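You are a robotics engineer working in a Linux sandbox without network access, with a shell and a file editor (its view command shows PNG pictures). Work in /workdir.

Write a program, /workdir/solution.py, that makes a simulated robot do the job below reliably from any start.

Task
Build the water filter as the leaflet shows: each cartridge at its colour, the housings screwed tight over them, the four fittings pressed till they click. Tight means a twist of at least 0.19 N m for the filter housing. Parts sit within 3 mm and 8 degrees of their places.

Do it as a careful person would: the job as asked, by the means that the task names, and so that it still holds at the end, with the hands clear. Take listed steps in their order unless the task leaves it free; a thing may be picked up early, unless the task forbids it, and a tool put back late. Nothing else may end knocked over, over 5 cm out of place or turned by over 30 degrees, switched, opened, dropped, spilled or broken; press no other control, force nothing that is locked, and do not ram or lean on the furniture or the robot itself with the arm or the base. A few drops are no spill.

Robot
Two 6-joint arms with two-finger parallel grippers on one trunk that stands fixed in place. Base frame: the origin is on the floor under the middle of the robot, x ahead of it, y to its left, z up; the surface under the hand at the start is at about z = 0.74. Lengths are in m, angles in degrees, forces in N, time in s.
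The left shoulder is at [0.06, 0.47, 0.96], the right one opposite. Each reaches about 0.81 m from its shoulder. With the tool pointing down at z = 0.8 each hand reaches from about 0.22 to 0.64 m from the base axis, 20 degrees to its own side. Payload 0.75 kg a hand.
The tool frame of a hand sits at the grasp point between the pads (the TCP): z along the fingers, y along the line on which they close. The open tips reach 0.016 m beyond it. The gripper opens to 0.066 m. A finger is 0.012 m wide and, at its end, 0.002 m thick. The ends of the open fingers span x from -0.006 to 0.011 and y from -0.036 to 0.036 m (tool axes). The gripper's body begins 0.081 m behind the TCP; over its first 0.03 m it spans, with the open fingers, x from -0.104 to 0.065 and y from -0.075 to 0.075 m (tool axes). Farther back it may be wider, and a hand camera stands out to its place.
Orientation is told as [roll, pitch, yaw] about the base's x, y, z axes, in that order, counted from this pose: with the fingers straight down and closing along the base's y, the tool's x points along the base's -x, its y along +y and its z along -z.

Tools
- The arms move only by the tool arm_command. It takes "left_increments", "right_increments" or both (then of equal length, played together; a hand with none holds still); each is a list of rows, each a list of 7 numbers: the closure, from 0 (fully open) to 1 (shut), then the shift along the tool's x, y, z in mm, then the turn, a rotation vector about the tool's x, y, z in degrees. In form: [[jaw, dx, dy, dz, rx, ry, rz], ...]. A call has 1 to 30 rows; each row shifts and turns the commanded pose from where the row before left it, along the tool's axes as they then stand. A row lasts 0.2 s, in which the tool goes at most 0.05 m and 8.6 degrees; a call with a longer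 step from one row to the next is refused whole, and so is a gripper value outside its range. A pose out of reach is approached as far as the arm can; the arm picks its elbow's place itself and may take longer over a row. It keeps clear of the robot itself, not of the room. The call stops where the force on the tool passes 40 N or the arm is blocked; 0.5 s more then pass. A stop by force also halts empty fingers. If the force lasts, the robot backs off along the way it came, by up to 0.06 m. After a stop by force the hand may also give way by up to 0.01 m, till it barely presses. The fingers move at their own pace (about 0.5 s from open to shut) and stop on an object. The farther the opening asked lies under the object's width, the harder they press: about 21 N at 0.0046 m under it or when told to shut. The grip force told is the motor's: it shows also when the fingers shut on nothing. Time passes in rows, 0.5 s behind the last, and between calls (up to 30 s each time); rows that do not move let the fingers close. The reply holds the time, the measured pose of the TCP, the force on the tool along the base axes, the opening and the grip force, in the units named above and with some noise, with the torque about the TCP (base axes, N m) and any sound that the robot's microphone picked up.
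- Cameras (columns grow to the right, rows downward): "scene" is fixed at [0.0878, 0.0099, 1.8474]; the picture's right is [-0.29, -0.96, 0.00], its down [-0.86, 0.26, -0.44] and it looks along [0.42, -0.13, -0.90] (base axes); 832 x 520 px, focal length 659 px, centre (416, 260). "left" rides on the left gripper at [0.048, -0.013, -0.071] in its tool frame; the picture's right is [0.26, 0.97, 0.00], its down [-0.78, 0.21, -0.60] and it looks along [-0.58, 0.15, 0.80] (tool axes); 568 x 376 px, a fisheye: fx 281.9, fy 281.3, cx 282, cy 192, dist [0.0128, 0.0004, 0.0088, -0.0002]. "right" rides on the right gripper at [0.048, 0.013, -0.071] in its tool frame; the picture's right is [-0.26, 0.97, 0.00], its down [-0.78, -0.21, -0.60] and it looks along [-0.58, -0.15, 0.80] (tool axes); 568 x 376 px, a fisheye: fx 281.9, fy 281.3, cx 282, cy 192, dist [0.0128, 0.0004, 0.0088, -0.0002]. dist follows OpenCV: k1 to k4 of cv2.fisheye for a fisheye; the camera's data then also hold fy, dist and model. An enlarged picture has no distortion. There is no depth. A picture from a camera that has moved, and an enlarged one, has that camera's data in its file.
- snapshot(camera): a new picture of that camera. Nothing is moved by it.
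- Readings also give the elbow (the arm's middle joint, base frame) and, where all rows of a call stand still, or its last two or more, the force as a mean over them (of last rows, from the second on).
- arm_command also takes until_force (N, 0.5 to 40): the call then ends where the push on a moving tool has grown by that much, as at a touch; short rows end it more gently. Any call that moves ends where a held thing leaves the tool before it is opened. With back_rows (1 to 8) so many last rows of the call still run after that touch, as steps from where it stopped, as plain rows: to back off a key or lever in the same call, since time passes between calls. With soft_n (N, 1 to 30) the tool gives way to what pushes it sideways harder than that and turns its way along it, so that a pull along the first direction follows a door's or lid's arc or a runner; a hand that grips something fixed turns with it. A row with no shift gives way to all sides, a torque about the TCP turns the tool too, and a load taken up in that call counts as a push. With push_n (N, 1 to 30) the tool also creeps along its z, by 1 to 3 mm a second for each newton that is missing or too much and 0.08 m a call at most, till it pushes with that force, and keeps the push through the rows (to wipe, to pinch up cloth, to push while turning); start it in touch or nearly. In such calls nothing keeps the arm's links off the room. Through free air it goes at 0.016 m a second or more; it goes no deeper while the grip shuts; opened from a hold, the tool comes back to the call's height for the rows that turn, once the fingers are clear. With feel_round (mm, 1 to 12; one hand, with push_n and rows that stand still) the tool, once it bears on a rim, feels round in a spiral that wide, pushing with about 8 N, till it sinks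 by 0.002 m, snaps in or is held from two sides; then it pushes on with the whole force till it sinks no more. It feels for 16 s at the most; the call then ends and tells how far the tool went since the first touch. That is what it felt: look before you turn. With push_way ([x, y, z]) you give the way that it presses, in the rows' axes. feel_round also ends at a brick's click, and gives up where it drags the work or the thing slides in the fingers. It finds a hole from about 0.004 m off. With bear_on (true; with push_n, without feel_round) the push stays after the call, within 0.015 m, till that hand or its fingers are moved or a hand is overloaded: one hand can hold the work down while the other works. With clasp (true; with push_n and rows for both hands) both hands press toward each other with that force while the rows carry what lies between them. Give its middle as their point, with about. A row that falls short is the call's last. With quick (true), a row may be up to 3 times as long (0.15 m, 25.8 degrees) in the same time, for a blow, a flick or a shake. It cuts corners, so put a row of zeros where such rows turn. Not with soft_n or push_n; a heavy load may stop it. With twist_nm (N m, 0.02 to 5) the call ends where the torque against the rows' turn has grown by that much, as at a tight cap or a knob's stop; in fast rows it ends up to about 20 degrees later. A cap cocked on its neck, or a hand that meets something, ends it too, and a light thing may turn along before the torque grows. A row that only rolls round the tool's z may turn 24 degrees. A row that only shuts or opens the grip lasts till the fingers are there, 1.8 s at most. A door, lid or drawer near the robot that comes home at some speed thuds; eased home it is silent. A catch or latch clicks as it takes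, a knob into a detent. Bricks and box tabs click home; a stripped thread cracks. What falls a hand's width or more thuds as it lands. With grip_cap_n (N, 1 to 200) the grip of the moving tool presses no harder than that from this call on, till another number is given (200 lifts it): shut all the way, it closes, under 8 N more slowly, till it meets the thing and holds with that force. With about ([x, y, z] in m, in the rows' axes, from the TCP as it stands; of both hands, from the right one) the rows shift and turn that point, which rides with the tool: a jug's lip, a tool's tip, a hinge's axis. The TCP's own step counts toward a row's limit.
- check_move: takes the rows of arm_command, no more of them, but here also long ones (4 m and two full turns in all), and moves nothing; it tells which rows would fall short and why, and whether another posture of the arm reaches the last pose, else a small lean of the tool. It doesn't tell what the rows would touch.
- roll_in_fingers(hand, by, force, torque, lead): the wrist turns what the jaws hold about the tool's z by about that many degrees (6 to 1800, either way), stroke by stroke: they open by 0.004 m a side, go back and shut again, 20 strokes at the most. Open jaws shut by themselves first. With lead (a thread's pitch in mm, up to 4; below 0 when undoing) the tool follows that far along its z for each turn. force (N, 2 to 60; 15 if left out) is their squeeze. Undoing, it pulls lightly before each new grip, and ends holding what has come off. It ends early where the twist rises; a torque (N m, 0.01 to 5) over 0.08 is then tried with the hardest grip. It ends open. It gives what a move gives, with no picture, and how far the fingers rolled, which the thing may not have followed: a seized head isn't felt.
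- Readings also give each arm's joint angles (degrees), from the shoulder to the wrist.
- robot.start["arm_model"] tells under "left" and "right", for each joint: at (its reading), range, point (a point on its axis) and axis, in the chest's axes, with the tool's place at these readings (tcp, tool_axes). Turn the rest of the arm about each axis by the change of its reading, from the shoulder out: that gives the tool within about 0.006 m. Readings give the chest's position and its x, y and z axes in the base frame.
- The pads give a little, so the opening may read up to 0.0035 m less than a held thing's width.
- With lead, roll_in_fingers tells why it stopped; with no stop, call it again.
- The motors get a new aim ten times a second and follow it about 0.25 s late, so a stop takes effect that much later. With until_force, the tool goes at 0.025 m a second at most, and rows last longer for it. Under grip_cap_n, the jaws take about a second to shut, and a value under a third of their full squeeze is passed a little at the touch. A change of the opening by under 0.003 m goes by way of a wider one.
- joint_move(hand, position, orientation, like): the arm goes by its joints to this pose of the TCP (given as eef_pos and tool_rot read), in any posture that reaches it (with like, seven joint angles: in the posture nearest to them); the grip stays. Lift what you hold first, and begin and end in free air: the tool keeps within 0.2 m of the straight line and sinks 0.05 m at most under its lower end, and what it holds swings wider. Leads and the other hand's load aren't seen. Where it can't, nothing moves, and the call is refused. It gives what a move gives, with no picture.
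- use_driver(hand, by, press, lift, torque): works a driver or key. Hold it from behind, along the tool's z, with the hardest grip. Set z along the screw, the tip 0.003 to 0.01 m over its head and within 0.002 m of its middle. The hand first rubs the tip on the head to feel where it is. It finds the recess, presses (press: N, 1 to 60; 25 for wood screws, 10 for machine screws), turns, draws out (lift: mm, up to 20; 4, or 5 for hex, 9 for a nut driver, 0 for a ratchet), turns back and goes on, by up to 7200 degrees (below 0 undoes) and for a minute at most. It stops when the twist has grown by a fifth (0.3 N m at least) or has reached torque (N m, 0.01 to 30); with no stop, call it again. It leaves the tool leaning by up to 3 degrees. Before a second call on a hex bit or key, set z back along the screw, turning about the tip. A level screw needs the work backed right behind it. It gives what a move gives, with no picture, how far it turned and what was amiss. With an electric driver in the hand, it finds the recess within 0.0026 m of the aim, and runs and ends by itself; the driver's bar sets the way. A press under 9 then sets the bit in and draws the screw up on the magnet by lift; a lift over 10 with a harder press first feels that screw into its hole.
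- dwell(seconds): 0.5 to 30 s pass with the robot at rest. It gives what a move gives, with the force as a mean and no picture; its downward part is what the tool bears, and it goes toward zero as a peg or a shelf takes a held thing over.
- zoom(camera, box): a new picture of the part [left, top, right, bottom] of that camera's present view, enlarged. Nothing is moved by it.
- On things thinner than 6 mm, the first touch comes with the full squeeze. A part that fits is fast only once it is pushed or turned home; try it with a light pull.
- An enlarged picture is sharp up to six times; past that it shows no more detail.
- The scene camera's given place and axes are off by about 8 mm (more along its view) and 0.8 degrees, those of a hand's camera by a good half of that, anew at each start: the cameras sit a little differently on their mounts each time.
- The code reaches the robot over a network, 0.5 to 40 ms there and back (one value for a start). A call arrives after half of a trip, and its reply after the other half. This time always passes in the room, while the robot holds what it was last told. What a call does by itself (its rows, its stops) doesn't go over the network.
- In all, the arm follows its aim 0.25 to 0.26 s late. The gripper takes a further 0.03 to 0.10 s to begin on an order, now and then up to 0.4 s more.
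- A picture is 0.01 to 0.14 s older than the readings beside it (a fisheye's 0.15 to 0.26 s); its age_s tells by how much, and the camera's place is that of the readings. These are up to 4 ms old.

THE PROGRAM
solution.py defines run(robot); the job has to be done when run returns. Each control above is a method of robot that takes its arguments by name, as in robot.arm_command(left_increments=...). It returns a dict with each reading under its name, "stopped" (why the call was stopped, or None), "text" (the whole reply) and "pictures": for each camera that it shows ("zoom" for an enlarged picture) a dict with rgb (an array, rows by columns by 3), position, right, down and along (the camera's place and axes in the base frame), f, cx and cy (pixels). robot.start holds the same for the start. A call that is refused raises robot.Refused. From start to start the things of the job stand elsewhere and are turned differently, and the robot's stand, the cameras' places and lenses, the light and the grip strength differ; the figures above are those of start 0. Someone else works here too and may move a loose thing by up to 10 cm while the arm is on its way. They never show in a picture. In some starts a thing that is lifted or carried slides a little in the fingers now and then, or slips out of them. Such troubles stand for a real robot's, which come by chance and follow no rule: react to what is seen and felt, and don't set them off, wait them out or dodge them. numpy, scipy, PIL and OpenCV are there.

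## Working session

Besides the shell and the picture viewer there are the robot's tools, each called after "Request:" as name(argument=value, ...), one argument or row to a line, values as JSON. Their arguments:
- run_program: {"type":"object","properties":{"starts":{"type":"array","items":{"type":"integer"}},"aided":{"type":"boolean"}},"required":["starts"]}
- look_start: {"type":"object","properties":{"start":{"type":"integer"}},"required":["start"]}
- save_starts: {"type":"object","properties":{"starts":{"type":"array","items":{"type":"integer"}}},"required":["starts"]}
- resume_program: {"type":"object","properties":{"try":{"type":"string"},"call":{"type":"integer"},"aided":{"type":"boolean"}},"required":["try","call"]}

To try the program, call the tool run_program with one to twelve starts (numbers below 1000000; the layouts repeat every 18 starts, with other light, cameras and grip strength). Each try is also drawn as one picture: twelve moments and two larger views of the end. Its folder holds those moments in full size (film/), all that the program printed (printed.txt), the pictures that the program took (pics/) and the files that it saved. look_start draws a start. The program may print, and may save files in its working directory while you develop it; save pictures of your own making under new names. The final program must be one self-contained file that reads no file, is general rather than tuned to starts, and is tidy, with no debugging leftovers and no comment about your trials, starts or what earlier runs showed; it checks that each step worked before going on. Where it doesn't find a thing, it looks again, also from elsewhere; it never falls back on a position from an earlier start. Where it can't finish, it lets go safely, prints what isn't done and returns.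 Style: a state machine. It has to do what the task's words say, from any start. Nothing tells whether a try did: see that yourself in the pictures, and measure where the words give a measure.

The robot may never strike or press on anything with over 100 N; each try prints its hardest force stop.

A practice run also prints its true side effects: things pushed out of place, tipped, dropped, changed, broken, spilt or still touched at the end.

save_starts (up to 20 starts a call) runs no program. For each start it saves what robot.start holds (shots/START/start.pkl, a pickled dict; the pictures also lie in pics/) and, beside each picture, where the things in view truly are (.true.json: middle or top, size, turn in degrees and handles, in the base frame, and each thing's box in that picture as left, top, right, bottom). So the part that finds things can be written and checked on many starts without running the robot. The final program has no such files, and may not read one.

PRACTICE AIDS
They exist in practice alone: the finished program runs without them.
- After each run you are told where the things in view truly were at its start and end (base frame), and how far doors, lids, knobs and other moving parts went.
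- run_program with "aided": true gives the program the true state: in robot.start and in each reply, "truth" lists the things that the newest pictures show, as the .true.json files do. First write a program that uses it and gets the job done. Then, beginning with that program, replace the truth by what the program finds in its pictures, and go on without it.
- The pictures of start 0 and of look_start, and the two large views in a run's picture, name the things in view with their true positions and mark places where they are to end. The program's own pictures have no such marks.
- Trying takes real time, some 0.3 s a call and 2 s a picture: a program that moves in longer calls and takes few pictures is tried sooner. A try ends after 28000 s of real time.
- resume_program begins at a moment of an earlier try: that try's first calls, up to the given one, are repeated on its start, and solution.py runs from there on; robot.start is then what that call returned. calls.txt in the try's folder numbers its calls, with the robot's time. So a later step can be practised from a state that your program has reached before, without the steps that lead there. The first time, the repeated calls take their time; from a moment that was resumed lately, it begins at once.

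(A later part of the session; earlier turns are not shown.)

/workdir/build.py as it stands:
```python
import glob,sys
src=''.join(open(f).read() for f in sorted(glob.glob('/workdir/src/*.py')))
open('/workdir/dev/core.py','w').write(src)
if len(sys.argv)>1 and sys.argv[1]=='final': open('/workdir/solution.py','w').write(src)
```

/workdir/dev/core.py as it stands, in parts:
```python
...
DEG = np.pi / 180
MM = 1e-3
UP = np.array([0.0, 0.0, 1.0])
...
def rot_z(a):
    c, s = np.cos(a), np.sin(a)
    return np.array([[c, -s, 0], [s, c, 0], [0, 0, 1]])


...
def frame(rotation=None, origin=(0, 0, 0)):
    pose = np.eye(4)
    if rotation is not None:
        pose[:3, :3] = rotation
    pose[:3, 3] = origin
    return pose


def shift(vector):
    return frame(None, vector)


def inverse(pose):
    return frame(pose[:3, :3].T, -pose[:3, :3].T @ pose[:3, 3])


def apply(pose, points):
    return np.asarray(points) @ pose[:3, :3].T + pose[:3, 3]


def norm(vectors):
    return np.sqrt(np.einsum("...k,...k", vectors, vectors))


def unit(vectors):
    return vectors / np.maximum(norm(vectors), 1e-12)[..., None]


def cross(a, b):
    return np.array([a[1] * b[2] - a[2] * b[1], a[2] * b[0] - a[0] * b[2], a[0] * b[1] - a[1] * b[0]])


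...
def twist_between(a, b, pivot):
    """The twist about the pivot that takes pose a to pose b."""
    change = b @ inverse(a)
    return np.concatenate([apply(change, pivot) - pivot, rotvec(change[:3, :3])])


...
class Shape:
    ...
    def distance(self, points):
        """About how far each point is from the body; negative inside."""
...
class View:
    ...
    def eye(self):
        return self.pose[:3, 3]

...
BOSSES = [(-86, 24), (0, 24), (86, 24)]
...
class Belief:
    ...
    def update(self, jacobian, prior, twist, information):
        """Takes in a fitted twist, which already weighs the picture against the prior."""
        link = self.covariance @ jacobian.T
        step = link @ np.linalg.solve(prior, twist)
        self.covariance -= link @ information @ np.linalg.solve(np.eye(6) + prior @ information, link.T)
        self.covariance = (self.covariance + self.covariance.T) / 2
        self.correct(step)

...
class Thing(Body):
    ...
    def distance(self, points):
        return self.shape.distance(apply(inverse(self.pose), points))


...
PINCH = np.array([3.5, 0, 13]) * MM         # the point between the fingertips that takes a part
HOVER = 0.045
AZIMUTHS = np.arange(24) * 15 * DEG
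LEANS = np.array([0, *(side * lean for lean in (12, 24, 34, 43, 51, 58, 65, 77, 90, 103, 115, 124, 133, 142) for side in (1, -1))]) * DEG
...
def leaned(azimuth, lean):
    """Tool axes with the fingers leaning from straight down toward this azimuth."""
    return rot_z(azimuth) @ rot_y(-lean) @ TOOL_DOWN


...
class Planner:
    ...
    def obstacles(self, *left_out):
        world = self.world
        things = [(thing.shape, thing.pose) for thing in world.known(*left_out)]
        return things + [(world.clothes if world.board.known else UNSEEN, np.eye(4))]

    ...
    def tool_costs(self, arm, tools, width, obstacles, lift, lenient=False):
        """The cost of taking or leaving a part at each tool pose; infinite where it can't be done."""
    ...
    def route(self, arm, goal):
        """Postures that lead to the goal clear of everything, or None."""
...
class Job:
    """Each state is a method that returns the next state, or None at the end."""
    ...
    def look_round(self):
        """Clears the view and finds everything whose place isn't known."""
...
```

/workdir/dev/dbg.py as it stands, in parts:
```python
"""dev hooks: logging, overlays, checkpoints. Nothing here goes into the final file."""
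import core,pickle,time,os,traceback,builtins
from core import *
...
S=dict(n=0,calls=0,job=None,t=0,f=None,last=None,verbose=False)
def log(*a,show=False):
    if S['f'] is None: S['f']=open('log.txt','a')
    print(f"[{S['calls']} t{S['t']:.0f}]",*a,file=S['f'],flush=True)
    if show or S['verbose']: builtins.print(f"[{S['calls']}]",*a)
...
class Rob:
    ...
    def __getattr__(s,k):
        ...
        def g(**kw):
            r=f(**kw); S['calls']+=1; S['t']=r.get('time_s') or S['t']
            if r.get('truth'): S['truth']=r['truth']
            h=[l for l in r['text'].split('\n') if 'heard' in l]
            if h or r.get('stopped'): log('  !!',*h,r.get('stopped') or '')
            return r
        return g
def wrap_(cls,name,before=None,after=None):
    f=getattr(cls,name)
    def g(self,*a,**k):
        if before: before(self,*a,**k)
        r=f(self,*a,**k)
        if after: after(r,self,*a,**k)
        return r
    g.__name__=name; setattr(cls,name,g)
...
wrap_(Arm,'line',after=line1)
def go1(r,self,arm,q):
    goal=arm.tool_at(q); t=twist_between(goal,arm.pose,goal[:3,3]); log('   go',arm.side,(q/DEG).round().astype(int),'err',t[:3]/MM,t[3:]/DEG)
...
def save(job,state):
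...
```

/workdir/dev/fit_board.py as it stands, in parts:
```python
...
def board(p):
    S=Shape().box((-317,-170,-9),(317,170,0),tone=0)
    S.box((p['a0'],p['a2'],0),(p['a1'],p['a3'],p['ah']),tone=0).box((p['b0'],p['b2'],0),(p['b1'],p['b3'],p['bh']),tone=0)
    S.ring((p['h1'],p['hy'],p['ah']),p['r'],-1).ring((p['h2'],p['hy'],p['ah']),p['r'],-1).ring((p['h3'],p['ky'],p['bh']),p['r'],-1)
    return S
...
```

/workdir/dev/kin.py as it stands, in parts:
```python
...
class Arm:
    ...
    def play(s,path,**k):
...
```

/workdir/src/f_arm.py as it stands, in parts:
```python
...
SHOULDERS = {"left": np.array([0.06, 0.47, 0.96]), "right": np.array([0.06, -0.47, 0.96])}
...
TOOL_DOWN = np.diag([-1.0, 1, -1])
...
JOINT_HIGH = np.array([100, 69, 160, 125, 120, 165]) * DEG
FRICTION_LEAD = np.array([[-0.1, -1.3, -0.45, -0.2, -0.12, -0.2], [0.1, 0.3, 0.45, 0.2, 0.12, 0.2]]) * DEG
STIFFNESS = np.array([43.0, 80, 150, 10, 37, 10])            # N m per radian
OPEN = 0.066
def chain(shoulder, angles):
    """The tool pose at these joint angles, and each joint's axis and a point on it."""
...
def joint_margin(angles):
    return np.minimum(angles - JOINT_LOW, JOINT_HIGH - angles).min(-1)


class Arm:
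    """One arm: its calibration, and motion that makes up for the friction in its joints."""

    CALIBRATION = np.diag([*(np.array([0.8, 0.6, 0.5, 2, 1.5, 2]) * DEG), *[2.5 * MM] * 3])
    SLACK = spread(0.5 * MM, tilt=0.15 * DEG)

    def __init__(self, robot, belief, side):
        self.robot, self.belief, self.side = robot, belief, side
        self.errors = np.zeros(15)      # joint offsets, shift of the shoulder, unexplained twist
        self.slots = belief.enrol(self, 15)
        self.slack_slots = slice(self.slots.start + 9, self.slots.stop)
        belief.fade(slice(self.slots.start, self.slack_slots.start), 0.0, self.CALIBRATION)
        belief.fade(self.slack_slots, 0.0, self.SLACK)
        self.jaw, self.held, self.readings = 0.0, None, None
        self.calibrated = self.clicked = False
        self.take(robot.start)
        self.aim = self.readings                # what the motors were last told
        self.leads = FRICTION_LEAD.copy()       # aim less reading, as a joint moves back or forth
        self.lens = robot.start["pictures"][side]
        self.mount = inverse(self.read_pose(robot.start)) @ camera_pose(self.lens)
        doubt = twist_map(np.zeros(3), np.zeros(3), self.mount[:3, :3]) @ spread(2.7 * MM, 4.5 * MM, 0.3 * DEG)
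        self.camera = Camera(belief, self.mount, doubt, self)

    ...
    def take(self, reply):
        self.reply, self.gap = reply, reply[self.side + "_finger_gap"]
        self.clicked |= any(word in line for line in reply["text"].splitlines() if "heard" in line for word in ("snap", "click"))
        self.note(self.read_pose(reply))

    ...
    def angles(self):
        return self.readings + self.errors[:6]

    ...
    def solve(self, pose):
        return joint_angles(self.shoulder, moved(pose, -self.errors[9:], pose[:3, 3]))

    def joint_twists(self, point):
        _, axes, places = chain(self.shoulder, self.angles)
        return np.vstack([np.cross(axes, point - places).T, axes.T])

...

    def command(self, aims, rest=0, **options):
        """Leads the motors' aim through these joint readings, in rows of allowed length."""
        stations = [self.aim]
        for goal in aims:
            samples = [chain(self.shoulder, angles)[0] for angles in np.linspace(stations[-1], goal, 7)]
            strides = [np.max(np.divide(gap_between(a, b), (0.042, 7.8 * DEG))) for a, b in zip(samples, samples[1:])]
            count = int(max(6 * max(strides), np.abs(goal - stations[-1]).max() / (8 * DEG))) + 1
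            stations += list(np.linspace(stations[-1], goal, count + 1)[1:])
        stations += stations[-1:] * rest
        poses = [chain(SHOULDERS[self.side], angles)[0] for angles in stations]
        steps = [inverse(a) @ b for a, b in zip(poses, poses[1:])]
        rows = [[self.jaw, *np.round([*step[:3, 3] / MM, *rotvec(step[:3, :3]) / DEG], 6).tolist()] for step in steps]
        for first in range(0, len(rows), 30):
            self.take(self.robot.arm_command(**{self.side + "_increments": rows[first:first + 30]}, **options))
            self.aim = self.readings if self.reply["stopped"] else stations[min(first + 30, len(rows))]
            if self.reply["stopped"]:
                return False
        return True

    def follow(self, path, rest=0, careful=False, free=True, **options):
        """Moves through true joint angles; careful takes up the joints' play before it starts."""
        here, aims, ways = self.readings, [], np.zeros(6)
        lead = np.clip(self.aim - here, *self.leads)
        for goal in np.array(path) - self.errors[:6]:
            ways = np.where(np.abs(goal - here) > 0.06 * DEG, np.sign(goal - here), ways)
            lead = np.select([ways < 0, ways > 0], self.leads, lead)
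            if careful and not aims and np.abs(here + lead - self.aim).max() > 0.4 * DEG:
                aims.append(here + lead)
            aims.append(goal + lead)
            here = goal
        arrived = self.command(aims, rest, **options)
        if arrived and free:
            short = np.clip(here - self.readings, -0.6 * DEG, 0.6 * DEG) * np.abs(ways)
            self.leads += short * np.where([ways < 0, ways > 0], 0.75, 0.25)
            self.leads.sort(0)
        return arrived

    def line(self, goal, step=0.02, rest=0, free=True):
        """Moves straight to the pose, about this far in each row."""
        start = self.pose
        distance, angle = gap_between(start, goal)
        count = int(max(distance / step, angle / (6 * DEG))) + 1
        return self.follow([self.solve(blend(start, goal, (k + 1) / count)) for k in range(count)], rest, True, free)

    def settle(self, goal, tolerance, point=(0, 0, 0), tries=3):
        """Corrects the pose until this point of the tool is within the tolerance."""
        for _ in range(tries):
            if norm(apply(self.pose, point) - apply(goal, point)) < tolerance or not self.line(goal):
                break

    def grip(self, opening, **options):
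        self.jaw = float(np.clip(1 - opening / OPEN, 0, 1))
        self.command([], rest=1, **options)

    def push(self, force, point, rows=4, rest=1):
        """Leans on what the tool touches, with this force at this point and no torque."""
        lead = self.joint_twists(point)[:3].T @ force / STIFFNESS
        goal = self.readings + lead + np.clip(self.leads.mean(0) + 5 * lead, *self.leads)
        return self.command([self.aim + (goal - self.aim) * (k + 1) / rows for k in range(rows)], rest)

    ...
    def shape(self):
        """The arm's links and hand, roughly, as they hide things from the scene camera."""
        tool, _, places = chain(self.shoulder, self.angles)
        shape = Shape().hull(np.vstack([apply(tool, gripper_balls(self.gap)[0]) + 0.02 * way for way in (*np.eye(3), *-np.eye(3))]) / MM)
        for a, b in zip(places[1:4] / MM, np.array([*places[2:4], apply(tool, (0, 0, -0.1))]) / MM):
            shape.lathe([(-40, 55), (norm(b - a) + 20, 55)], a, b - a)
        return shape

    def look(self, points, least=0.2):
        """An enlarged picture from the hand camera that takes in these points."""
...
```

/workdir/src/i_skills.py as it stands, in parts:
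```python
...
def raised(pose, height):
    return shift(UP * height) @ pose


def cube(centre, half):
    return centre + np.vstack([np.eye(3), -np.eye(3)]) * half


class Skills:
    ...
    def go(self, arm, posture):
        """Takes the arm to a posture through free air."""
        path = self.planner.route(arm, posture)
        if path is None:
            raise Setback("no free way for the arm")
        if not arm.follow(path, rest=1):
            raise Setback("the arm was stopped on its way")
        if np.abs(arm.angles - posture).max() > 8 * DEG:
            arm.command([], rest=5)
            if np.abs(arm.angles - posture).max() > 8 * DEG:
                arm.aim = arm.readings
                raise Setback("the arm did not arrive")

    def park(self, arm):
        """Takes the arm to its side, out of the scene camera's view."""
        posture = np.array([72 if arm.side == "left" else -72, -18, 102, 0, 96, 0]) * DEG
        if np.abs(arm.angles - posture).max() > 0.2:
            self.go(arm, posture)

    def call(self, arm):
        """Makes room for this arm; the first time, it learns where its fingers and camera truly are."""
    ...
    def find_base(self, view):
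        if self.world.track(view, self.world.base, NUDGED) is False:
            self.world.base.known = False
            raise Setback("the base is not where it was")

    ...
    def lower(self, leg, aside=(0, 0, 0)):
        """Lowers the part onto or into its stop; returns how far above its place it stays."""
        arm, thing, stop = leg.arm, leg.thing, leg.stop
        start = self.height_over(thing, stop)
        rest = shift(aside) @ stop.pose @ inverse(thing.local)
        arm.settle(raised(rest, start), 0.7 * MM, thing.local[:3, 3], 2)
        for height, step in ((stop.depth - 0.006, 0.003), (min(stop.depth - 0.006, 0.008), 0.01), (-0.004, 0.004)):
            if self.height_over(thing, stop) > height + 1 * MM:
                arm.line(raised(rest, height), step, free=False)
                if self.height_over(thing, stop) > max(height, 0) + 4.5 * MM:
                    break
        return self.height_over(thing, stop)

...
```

```bash
cd /workdir && python3 - <<'EOF'
import re
p='src/f_arm.py'; s=open(p).read()
s=s.replace('''FRICTION_LEAD = np.array([[-0.1, -1.3, -0.45, -0.2, -0.12, -0.2], [0.1, 0.3, 0.45, 0.2, 0.12, 0.2]]) * DEG
''','''FRICTION = np.array([[0.12, 0.45, 0.42, 0.2, 0.15, 0.18], [0, 0.6, 0, 0, 0, 0]]) * DEG       # at rest, and per unit of load
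SAG = np.array([0, -1.55, -0.6, -4, -2, 0]) * DEG
''')
s=s.replace('''class Arm:
''','''def play(angles):
    """The least and the greatest lead of the motors' aim at which the joints stay at these angles."""
    tool, axes, places = chain(np.zeros(3), angles)
    masses = np.array([places[2], places[3], apply(tool, (0, 0, -0.1))])
    shares = np.array([[1, 0.6, 1]] * 2 + [[0, 0.6, 1]] + [[0, 0, 1]] * 3)
    loads = np.sum(shares * np.sum(np.cross(UP, masses - places[:, None]) * axes[:, None], -1), 1)
    return SAG * loads + np.outer((-1, 1), FRICTION[0] + FRICTION[1] * np.abs(loads))


class Arm:
''')
s=s.replace('''        self.aim = self.readings                # what the motors were last told
        self.leads = FRICTION_LEAD.copy()       # aim less reading, as a joint moves back or forth
''','''        self.aim = self.readings                # what the motors were last told
        self.aim_known = False
''')
s=s.replace('''    def command(self, aims''','''    def reset_aim(self):
        """Rows only shift the motors' aim; this sets it outright."""
        self.aim = self.readings + play(self.readings).mean(0)
        pose = chain(SHOULDERS[self.side], self.aim)[0]
        turn = Rotation.from_matrix(pose[:3, :3] @ TOOL_DOWN).as_euler("xyz", degrees=True)
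        like = list(self.reply[self.side + "_joint angles"])
        self.take(self.robot.joint_move(hand=self.side, position=pose[:3, 3].tolist(), orientation=turn.tolist(), like=like))
        self.aim_known = True

    def command(self, aims''')
s=s.replace('''            if self.reply["stopped"]:
                return False''','''            if self.reply["stopped"]:
                self.aim_known = False
                return False''')
a=s.index('    def follow('); b=s.index('    def line(')
s=s[:a]+'''    def follow(self, path, rest=0, careful=False, **options):
        """Moves through true joint angles; careful takes up the joints' play before it starts."""
        here, aims = self.readings, []
        low, high = play(here)
        side = np.clip((self.aim - here - low) / (high - low), 0, 1)
        for goal in np.array(path) - self.errors[:6]:
            side = np.where(np.abs(goal - here) > 0.06 * DEG, goal > here, side)
            low, high = play(goal)
            lead = low + side * (high - low)
            if careful and not aims and np.abs(here + lead - self.aim).max() > 0.4 * DEG:
                aims.append(here + lead)
            aims.append(goal + lead)
            here = goal
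        return self.command(aims, rest, **options)

'''+s[b:]
s=s.replace('def line(self, goal, step=0.02, rest=0, free=True):','def line(self, goal, step=0.02, rest=0):').replace('rest, True, free)','rest, True)')
s=s.replace('''        goal = self.readings + lead + np.clip(self.leads.mean(0) + 5 * lead, *self.leads)''','''        band = play(self.readings)
        goal = self.readings + lead + np.clip(band.mean(0) + 5 * lead, *band)''')
open(p,'w').write(s)
p='src/i_skills.py'; s=open(p).read()
s=s.replace(', free=False','').replace('''        path = self.planner.route(arm, posture)
''','''        if not arm.aim_known:
            arm.reset_aim()
        path = self.planner.route(arm, posture)
''')
open(p,'w').write(s)
p='dev/dbg.py'; s=open(p).read()
s=s.replace('''            h=[l for l in r['text'].split('\\n') if 'heard' in l]
''','''            h=[l for l in r['text'].split('\\n') if not l.startswith(('time_s','left_','right_','chest'))] if k not in('zoom','snapshot') else []
''')
s=s.replace('''def go1(''','''def cmd1(r,s,aims,rest=0,**k):
    pickle.dump((S['calls'],s.side,s.aim,s.readings,S.get('prev'),rest,s.aim_known,s.reply[s.side+'_contact_force'],s.reply[s.side+'_wrist_torque'],s.held is not None,sys._getframe(2).f_code.co_name),open('cmd.pkl','ab'))
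wrap_(Arm,'command',lambda s,*a,**k:S.update(prev=(s.aim,s.readings)),cmd1)
def go1(''').replace('import core,pickle','import sys,core,pickle')
open(p,'w').write(s)
EOF
python3 build.py; cat > dev/exp1.py <<'EOF'
import dbg,pickle
from dbg import *
P=builtins.print
def truth(R):
    tr=R.snapshot(camera='scene')['truth']; o=[]
    for n in ('filter base','board'):
        t=[t for t in tr if n in t['name']]
        o+= [*(np.array(t[0]['centre'])/MM),t[0]['yaw'],t[0]['tilt']] if t else [np.nan]*5
    return np.array(o)
def wiggle(job,arm,n,rng):
    sg=1 if arm.side=='right' else -1; k=0
    while k<n:
        r=rng.uniform(.25,.72); az=sg*rng.uniform(-40,30)*DEG
        T=frame(leaned(az+rng.uniform(-1,1),rng.uniform(0,1.))@rot_z(rng.uniform(-1.5,1.5)),arm.shoulder+[r*np.cos(az),r*np.sin(az),rng.uniform(.0,.06)])
        q=arm.solve(T)
        if joint_margin(q)<5*DEG or T[0,3]<.3 or T[0,3]>.66: continue
        k+=1; s=rng.choice([-1,1],6); arm.command([q],rest=1)
        for w in (s,-s): arm.command(np.linspace(arm.aim,q+w*2*DEG,4)[1:],rest=1)
def tool_for(job,arm,points,width,obst,pref=None):
    tools=np.array([frame(ax,p-ax@PINCH) for p in points for ax in [leaned(a,l) for a in AZIMUTHS for l in LEANS[:13]]])
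    c=job.planner.tool_costs(arm,tools,width,obst,HOVER)
    if pref: c=c+pref(tools)
    return tools[c.argmin()],c.min()
def drag(arm,spot,way,dist,lift,limit):
    start=arm.pose; F=np.zeros(3); out=[]
    for k in range(14):
        p=apply(arm.pose,PINCH); done=(p-apply(start,PINCH))@way
        if done>dist: break
        goal=shift(way*(done+.015)+UP*(p[2]-apply(start,PINCH)[2]))@start
        J=arm.joint_twists(p); band=play(arm.readings)
        w=np.linalg.solve(J.T,STIFFNESS*(arm.aim-arm.readings-band.mean(0))); F=w[:3]*(1,1,0)
        if k==0: F=way*4
        if norm(F)>limit: F*=limit/norm(F)
        aim=arm.solve(goal)-arm.errors[:6]+band.mean(0)+J[:3].T@(F+UP*lift)/STIFFNESS
        ok=arm.command(np.linspace(arm.aim,aim,4)[1:])
        t=twist_between(start,arm.pose,apply(start,PINCH)); log('drag',k,'F',F,'read',arm.reply[arm.side+'_contact_force'],t[:3]/MM,t[3:]/DEG,'gap',arm.gap)
        out.append(f"{t[:3]@way/MM:.0f}:{-np.dot(arm.reply[arm.side+'_contact_force'],way):.0f}")
        if not ok: break
    P(' drag',*out); arm.push(np.zeros(3),apply(arm.pose,PINCH),3)
def run(robot):
    R=Rob(robot); job=S['job']=Job(R); W=job.world; A,B=W.arms; K=job.skills; rng=np.random.default_rng(int(abs(A.readings[0])*1e4)); t=time.time()
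    try:
        job.look_round(); wiggle(job,A,4,rng); K.park(A); wiggle(job,B,2,rng)
        K.call(B); K.call(A); K.park(A); t0=truth(R)
        spig=apply(W.base.pose,np.array([(*p,14) for p in BOSSES])*MM); pl=job.planner
        way=unit((A.shoulder-spig[1])*(1,.5,0))
        tool,c=tool_for(job,A,spig[1:2],.0126,pl.obstacles(W.base))
        if not np.isfinite(c): tool,c=tool_for(job,A,spig,.0126,pl.obstacles(W.base))
        P('grasp lean',round(np.degrees(np.arccos(-tool[2,2]))),apply(inverse(W.base.pose)@tool,PINCH)/MM,'way',way*10,'grip',A.reply['right_finger_force'])
        A.jaw=1-.03/OPEN; K.go(A,A.solve(raised(tool,HOVER))); rel=inverse(W.base.pose)@tool; K.find_base(A.look(cube(tool[:3,3],.1))); tool=W.base.pose@rel
        A.line(raised(tool,.02),.012); A.settle(raised(tool,.02),2*MM,PINCH,1); A.line(tool,.006); A.settle(tool,1.5*MM,PINCH,2); A.grip(0)
        P('gap',A.gap,A.reply['right_finger_force']); save(job,'x')
        drag(A,None,way,.012,0,30); t1=truth(R); P('free',t1-t0)
        x,y=np.meshgrid(np.arange(-.29,.3,.03),np.arange(-.14,.15,.03)); spots=apply(W.board.pose,np.column_stack([x.ravel(),y.ravel(),0*x.ravel()+.008]))
        d=t1-t0; spots=spots[W.base.distance(spots-way*.1)>.04]
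        ob=pl.obstacles()+[(A.shape(),np.eye(4)),(A.shape(),shift(way*.12))]
        def pref(T): r=unit((T[:,:3,3]-B.shoulder)*(1,1,0)); return 6*np.abs((T[:,:3,3]-spig[1])@cross(UP,way))+3*np.abs(T[:,:3,2]@np.eye(3)[2]+1)
        hold,c=tool_for(job,B,spots[norm((spots-B.shoulder)[:,:2])<.6],-.014,ob,pref)
        P('hold',hold[:3,3]/MM,round(c,1),'lean',round(np.degrees(np.arccos(-hold[2,2]))))
        B.jaw=1.; K.go(B,B.solve(raised(hold,HOVER))); B.line(raised(hold,-.008),.008); tip=apply(B.pose,PINCH)
        for f in (10,25): B.push(-UP*f,tip); log('hold',B.reply['left_contact_force'],(apply(B.pose,PINCH)-tip)/MM)
        P('press',B.reply['left_contact_force'],(apply(B.pose,PINCH)-tip)/MM)
        drag(A,None,way,.07,0,30); t2=truth(R); P('held',t2-t1,'B',(apply(B.pose,PINCH)-tip)/MM)
        drag(A,None,way,.04,8,30); t3=truth(R); P('held+lift',t3-t2,'B',(apply(B.pose,PINCH)-tip)/MM)
        B.push(np.zeros(3),tip); A.grip(.03); B.line(raised(B.pose,.05)); A.line(raised(A.pose,.05))
    except Exception: P(traceback.format_exc()[-500:])
    P('real',round(time.time()-t),'sim',S['t'])
EOF
cat solution.py
```

```text
import sys; sys.path.insert(0,'/workdir/dev')
from exp1 import run
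```

Request:
run_program(
  starts=[3,7,9,14],
  aided=true,
)

```text
start 3: the program ran to its end; ended at 200 s after 108 calls; force stops 1, the hardest at 47 N; side effects: wf inlet on the floor; wf vent on the floor; picture: runs/019_start3/film.png
truly, at the start (base frame, m): filter base middle [0.593, -0.02, 0.777], turned -24.0 degrees; sediment cartridge middle [0.424, 0.171, 0.795], turned -77.0 degrees; carbon cartridge middle [0.549, 0.201, 0.795], turned -70.0 degrees; fine cartridge middle [0.626, 0.185, 0.795], turned -81.0 degrees; filter housing middle [0.47, -0.27, 0.804], turned -90.0 degrees; filter housing middle [0.53, -0.35, 0.804], turned -90.0 degrees; filter housing middle [0.638, -0.186, 0.804], turned -116.0 degrees; vent stopper middle [0.29, -0.075, 0.754], turned -67.0 degrees; tap knob middle [0.342, -0.07, 0.758], turned -157.0 degrees; inlet elbow middle [0.301, -0.143, 0.753], turned 173.0 degrees; spout middle [0.547, -0.279, 0.759], turned 21.0 degrees; folded teal t-shirt middle [0.423, -0.508, 0.771], turned -89.0 degrees; folded teal t-shirt middle [0.417, -0.502, 0.75], turned -91.0 degrees; water filter parts board middle [0.48, -0.07, 0.752], turned -90.0 degrees; yellow t-shirt middle [0.644, -0.495, 0.769], its own corners (two of the hem, then the upper outer ends) [[0.692, -0.515, 0.742], [0.626, -0.509, 0.741], [0.558, -0.515, 0.741], [0.709, -0.457, 0.741]], the middle of its top edge [0.589, -0.48, 0.762], 20% lying open; red long-sleeved top middle [0.55, 0.348, 0.768], its own corners (two of the hem, then the upper outer ends) [[0.563, 0.264, 0.744], [0.519, 0.273, 0.741], [0.477, 0.352, 0.755], [0.548, 0.408, 0.755]], the middle of its top edge [0.469, 0.369, 0.753], 15% lying open
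truly, at the end (base frame, m): filter base middle [0.508, -0.057, 0.776], turned -11.0 degrees; sediment cartridge middle [0.299, 0.122, 0.795], turned -71.0 degrees; carbon cartridge middle [0.421, 0.166, 0.795], turned -64.0 degrees; fine cartridge middle [0.499, 0.158, 0.795], turned -75.0 degrees; filter housing middle [0.394, -0.311, 0.804], turned -83.0 degrees; filter housing middle [0.463, -0.384, 0.804], turned -83.0 degrees; filter housing middle [0.552, -0.209, 0.804], turned -110.0 degrees; vent stopper middle [0.408, -0.084, 0.008], turned -94.0 degrees; tap knob middle [0.244, -0.128, 0.758], turned -150.0 degrees; inlet elbow middle [0.312, -0.369, 0.008], turned -20.0 degrees; spout middle [0.472, -0.311, 0.759], turned 27.0 degrees; water filter parts board middle [0.381, -0.111, 0.752], turned -84.0 degrees; water filter leaflet middle [0.888, -0.074, 0.873], turned -86.0 degrees; red long-sleeved top middle [0.55, 0.348, 0.768], its own corners (two of the hem, then the upper outer ends) [[0.563, 0.264, 0.744], [0.519, 0.273, 0.741], [0.477, 0.352, 0.755], [0.548, 0.408, 0.755]], the middle of its top edge [0.469, 0.369, 0.753], 15% lying open
grasp lean 43 [ 0. 24. 14.] way [-9.2 -4.   0. ] grip 0.0
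gap 0.0127 21.5
 drag 11:20 39:23
free [-35. -15.   0.  -4.   0.  nan  nan  nan  nan  nan]
hold [336.1   9.3 769.8] 0.8 lean 0
press [1.0, -2.2, 0.8] [-0.7 -1.3  0.1]
 drag 13:23 45:26 80:22
held [-74. -23.   0.  12.   0. -60. -25.   0.   6.   0.] B [-0.7 -1.3  0.1]
 drag 10:19 27:25 28:25 28:20 28:17 29:18 29:17 29:16 29:16 29:20 29:20 29:17 29:18 29:16
held+lift [ 22.  -3.  11.   5.  11. -14.  -6.   0.  -1.   0.] B [-0.7 -1.3  0.1]
real 336 sim 199.6

start 7: the program ran to its end; ended at 170 s after 94 calls; force stops 1, the hardest at 43 N; side effects: wf spout on the floor; picture: runs/019_start7/film.png
truly, at the start (base frame, m): filter base middle [0.595, -0.083, 0.777], turned -20.0 degrees; sediment cartridge middle [0.437, 0.173, 0.795], turned -161.0 degrees; carbon cartridge middle [0.517, 0.189, 0.795], turned -136.0 degrees; fine cartridge middle [0.59, 0.071, 0.795], turned 105.0 degrees; filter housing middle [0.476, -0.23, 0.804], turned 3.0 degrees; filter housing middle [0.53, -0.35, 0.804], turned -90.0 degrees; filter housing middle [0.572, -0.265, 0.804], turned 96.0 degrees; vent stopper middle [0.394, -0.185, 0.763], turned -88.0 degrees; tap knob middle [0.722, -0.236, 0.749], turned -101.0 degrees; inlet elbow middle [0.416, 0.078, 0.757], turned -26.0 degrees; spout middle [0.306, -0.306, 0.756], turned -11.0 degrees; folded teal t-shirt middle [0.423, -0.508, 0.771], turned -89.0 degrees; folded teal t-shirt middle [0.416, -0.503, 0.75], turned -91.0 degrees; yellow t-shirt middle [0.643, -0.495, 0.769], its own corners (two of the hem, then the upper outer ends) [[0.692, -0.515, 0.742], [0.626, -0.51, 0.741], [0.558, -0.515, 0.741], [0.709, -0.457, 0.741]], the middle of its top edge [0.589, -0.48, 0.762], 20% lying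 open; water filter parts board middle [0.48, -0.07, 0.752], turned -90.0 degrees
truly, at the end (base frame, m): filter base middle [0.459, -0.15, 0.777], turned -17.0 degrees; sediment cartridge middle [0.347, 0.14, 0.795], turned -164.0 degrees; carbon cartridge middle [0.428, 0.152, 0.795], turned -139.0 degrees; fine cartridge middle [0.495, 0.03, 0.795], turned 103.0 degrees; filter housing middle [0.367, -0.265, 0.804], turned 0.0 degrees; filter housing middle [0.415, -0.387, 0.804], turned -93.0 degrees; filter housing middle [0.461, -0.304, 0.804], turned 93.0 degrees; tap knob middle [0.722, -0.236, 0.749], turned -101.0 degrees; inlet elbow middle [0.322, 0.046, 0.757], turned -29.0 degrees; spout middle [0.21, -0.61, 0.01], turned 68.0 degrees; water filter parts board middle [0.378, -0.105, 0.752], turned -93.0 degrees; folded teal t-shirt middle [0.412, -0.515, 0.75], turned -95.0 degrees; folded teal t-shirt middle [0.418, -0.521, 0.771], turned -93.0 degrees; water filter leaflet middle [0.884, -0.148, 0.873], turned -89.0 degrees; yellow t-shirt middle [0.643, -0.495, 0.769], its own corners (two of the hem, then the upper outer ends) [[0.692, -0.515, 0.742], [0.626, -0.51, 0.741], [0.558, -0.515, 0.741], [0.709, -0.457, 0.741]], the middle of its top edge [0.589, -0.48, 0.762], 20% lying open
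grasp lean 34 [ 0. 24. 14.] way [-9.4 -3.5  0. ] grip 0.1
gap 0.0125 19.8
 drag 13:18
free [-12.  -9.   0.  -7.   0.  nan  nan  nan  nan  nan]
hold [337.  -47.6 768.8] 0.8 lean 12
press [-0.5, 1.0, -0.3] [-1.3 -1.3  0.1]
 drag 15:21 37:21 57:20 82:17
held [-76. -33.   0.  -1.   0. -73. -29.   0.  -1.   0.] B [-1.3 -1.3  0.1]
 drag 12:14 38:15 58:17
held+lift [-48. -25.   0.  11.   0. -29.  -6.   0.  -2.   0.] B [-1.3 -1.3  0.1]
real 258 sim 170.4

start 9: the program ran to its end; ended at 181 s after 97 calls; force stops 1, the hardest at 50 N; side effects: none; picture: runs/019_start9/film.png
truly, at the start (base frame, m): filter base middle [0.591, -0.086, 0.776], turned 176.0 degrees; sediment cartridge middle [0.377, 0.034, 0.795], turned -51.0 degrees; carbon cartridge middle [0.523, 0.12, 0.795], turned -174.0 degrees; fine cartridge middle [0.579, 0.041, 0.795], turned -179.0 degrees; filter housing middle [0.487, -0.261, 0.804], turned -42.0 degrees; filter housing middle [0.515, -0.397, 0.804], turned -90.0 degrees; filter housing middle [0.616, -0.273, 0.804], turned 122.0 degrees; vent stopper middle [0.474, 0.166, 0.763], turned 111.0 degrees; tap knob middle [0.585, -0.393, 0.758], turned 36.0 degrees; inlet elbow middle [0.39, -0.079, 0.757], turned 124.0 degrees; spout middle [0.366, -0.388, 0.759], turned 44.0 degrees; water filter parts board middle [0.465, -0.117, 0.752], turned -90.0 degrees; folded teal t-shirt middle [0.423, -0.558, 0.771], turned -89.0 degrees; folded teal t-shirt middle [0.417, -0.552, 0.75], turned -91.0 degrees; yellow t-shirt middle [0.644, -0.545, 0.769], its own corners (two of the hem, then the upper outer ends) [[0.692, -0.565, 0.742], [0.626, -0.559, 0.741], [0.558, -0.565, 0.741], [0.709, -0.507, 0.741]], the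 middle of its top edge [0.589, -0.53, 0.762], 20% lying open
truly, at the end (base frame, m): filter base middle [0.459, -0.156, 0.777], turned 150.0 degrees; sediment cartridge middle [0.301, 0.025, 0.795], turned -50.0 degrees; carbon cartridge middle [0.453, 0.085, 0.795], turned 178.0 degrees; fine cartridge middle [0.497, -0.001, 0.795], turned 173.0 degrees; filter housing middle [0.364, -0.288, 0.804], turned -50.0 degrees; filter housing middle [0.373, -0.426, 0.804], turned -98.0 degrees; filter housing middle [0.491, -0.317, 0.804], turned 114.0 degrees; vent stopper middle [0.41, 0.137, 0.763], turned 103.0 degrees; tap knob middle [0.444, -0.432, 0.758], turned 28.0 degrees; inlet elbow middle [0.315, -0.099, 0.757], turned 89.0 degrees; spout middle [0.227, -0.396, 0.759], turned 36.0 degrees; water filter parts board middle [0.362, -0.142, 0.752], turned -98.0 degrees; folded teal t-shirt middle [0.407, -0.568, 0.75], turned -94.0 degrees; folded teal t-shirt middle [0.413, -0.574, 0.771], turned -92.0 degrees
grasp lean 24 [ 0. 24. 14.] way [-9.5 -3.2  0. ] grip 0.1
gap 0.0123 33.3
 drag 15:17
free [-10. -10.   1.  -6.   0.  nan  nan  nan  nan  nan]
hold [327.8 -63.2 770. ] 0.9 lean 12
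press [0.3, -0.6, 1.4] [1.9 0.2 0.4]
 drag 15:16 42:15 69:16 100:20
held [-87. -30.   0. -16.   0. -66.  -7.   0.  -2.   0.] B [1.9 0.2 0.4]
 drag 10:21 33:26 83:-3
held+lift [-35. -30.   0.  -4.   0. -37. -18.   0.  -6.   0.] B [1.9 0.2 0.4]
real 268 sim 180.9

start 14: the program ran to its end; ended at 179 s after 97 calls; force stops 1, the hardest at 55 N; side effects: wf knob on the floor; picture: runs/019_start14/film.png
truly, at the start (base frame, m): filter base middle [0.575, -0.07, 0.778], turned -90.0 degrees; sediment cartridge middle [0.5, 0.099, 0.795], turned -20.0 degrees; carbon cartridge middle [0.537, 0.217, 0.795], turned 118.0 degrees; fine cartridge middle [0.685, 0.166, 0.795], turned -144.0 degrees; filter housing middle [0.503, -0.325, 0.804], turned -112.0 degrees; filter housing middle [0.639, -0.346, 0.804], turned -69.0 degrees; filter housing middle [0.694, -0.22, 0.804], turned 87.0 degrees; vent stopper middle [0.46, -0.134, 0.763], turned 17.0 degrees; tap knob middle [0.336, -0.085, 0.749], turned -95.0 degrees; inlet elbow middle [0.388, 0.059, 0.757], turned -9.0 degrees; spout middle [0.4, -0.057, 0.759], turned 91.0 degrees; water filter parts board middle [0.53, -0.07, 0.752], turned -90.0 degrees; red long-sleeved top middle [0.6, 0.348, 0.768], its own corners (two of the hem, then the upper outer ends) [[0.613, 0.264, 0.744], [0.569, 0.273, 0.741], [0.527, 0.352, 0.755], [0.598, 0.408, 0.755]], the middle of its top edge [0.519, 0.369, 0.753], 15% lying open
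truly, at the end (base frame, m): filter base middle [0.446, -0.122, 0.778], turned -104.0 degrees; sediment cartridge middle [0.482, 0.087, 0.795], turned -32.0 degrees; carbon cartridge middle [0.465, 0.183, 0.795], turned 115.0 degrees; fine cartridge middle [0.611, 0.126, 0.795], turned -146.0 degrees; filter housing middle [0.408, -0.357, 0.804], turned -114.0 degrees; filter housing middle [0.543, -0.384, 0.804], turned -71.0 degrees; filter housing middle [0.603, -0.26, 0.804], turned 84.0 degrees; vent stopper middle [0.344, -0.167, 0.757], turned 95.0 degrees; tap knob middle [0.553, -0.086, 0.009], turned -106.0 degrees; inlet elbow middle [0.309, 0.032, 0.757], turned -12.0 degrees; spout middle [0.316, -0.085, 0.759], turned 89.0 degrees; water filter parts board middle [0.446, -0.103, 0.752], turned -92.0 degrees; red long-sleeved top middle [0.6, 0.348, 0.768], its own corners (two of the hem, then the upper outer ends) [[0.613, 0.264, 0.744], [0.569, 0.273, 0.741], [0.527, 0.352, 0.755], [0.598, 0.408, 0.755]], the middle of its top edge [0.519, 0.369, 0.753], 15% lying open; folded teal t-shirt middle [0.463, -0.513, 0.75], turned -94.0 degrees; folded teal t-shirt middle [0.469, -0.519, 0.771], turned -92.0 degrees; yellow t-shirt middle [0.694, -0.495, 0.769], its own corners (two of the hem, then the upper outer ends) [[0.742, -0.515, 0.742], [0.676, -0.509, 0.741], [0.608, -0.515, 0.741], [0.759, -0.457, 0.741]], the middle of its top edge [0.639, -0.48, 0.762], 20% lying open
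grasp lean 34 [-0. 24. 14.] way [-9.3 -3.6  0. ] grip 0.1
gap 0.0124 32.9
 drag 16:20
free [-15.  -5.   0.   0.   0.  nan  nan  nan  nan  nan]
hold [445.6  77.4 770.3] 1.2 lean 12
press [-1.4, 0.9, 0.9] [ 0.6 -1.6  0.3]
 drag 14:20 29:18 42:19 64:20 84:17
held [-75. -33.   0.  -3.   0. -71. -29.   0.  -2.   0.] B [ 0.6 -1.6  0.3]
 drag 13:13 30:14 45:14
held+lift [-39. -14.   0. -11.   0.   0.   0.   0.   0.   0.] B [ 0.6 -1.6  0.3]
real 270 sim 178.8
```

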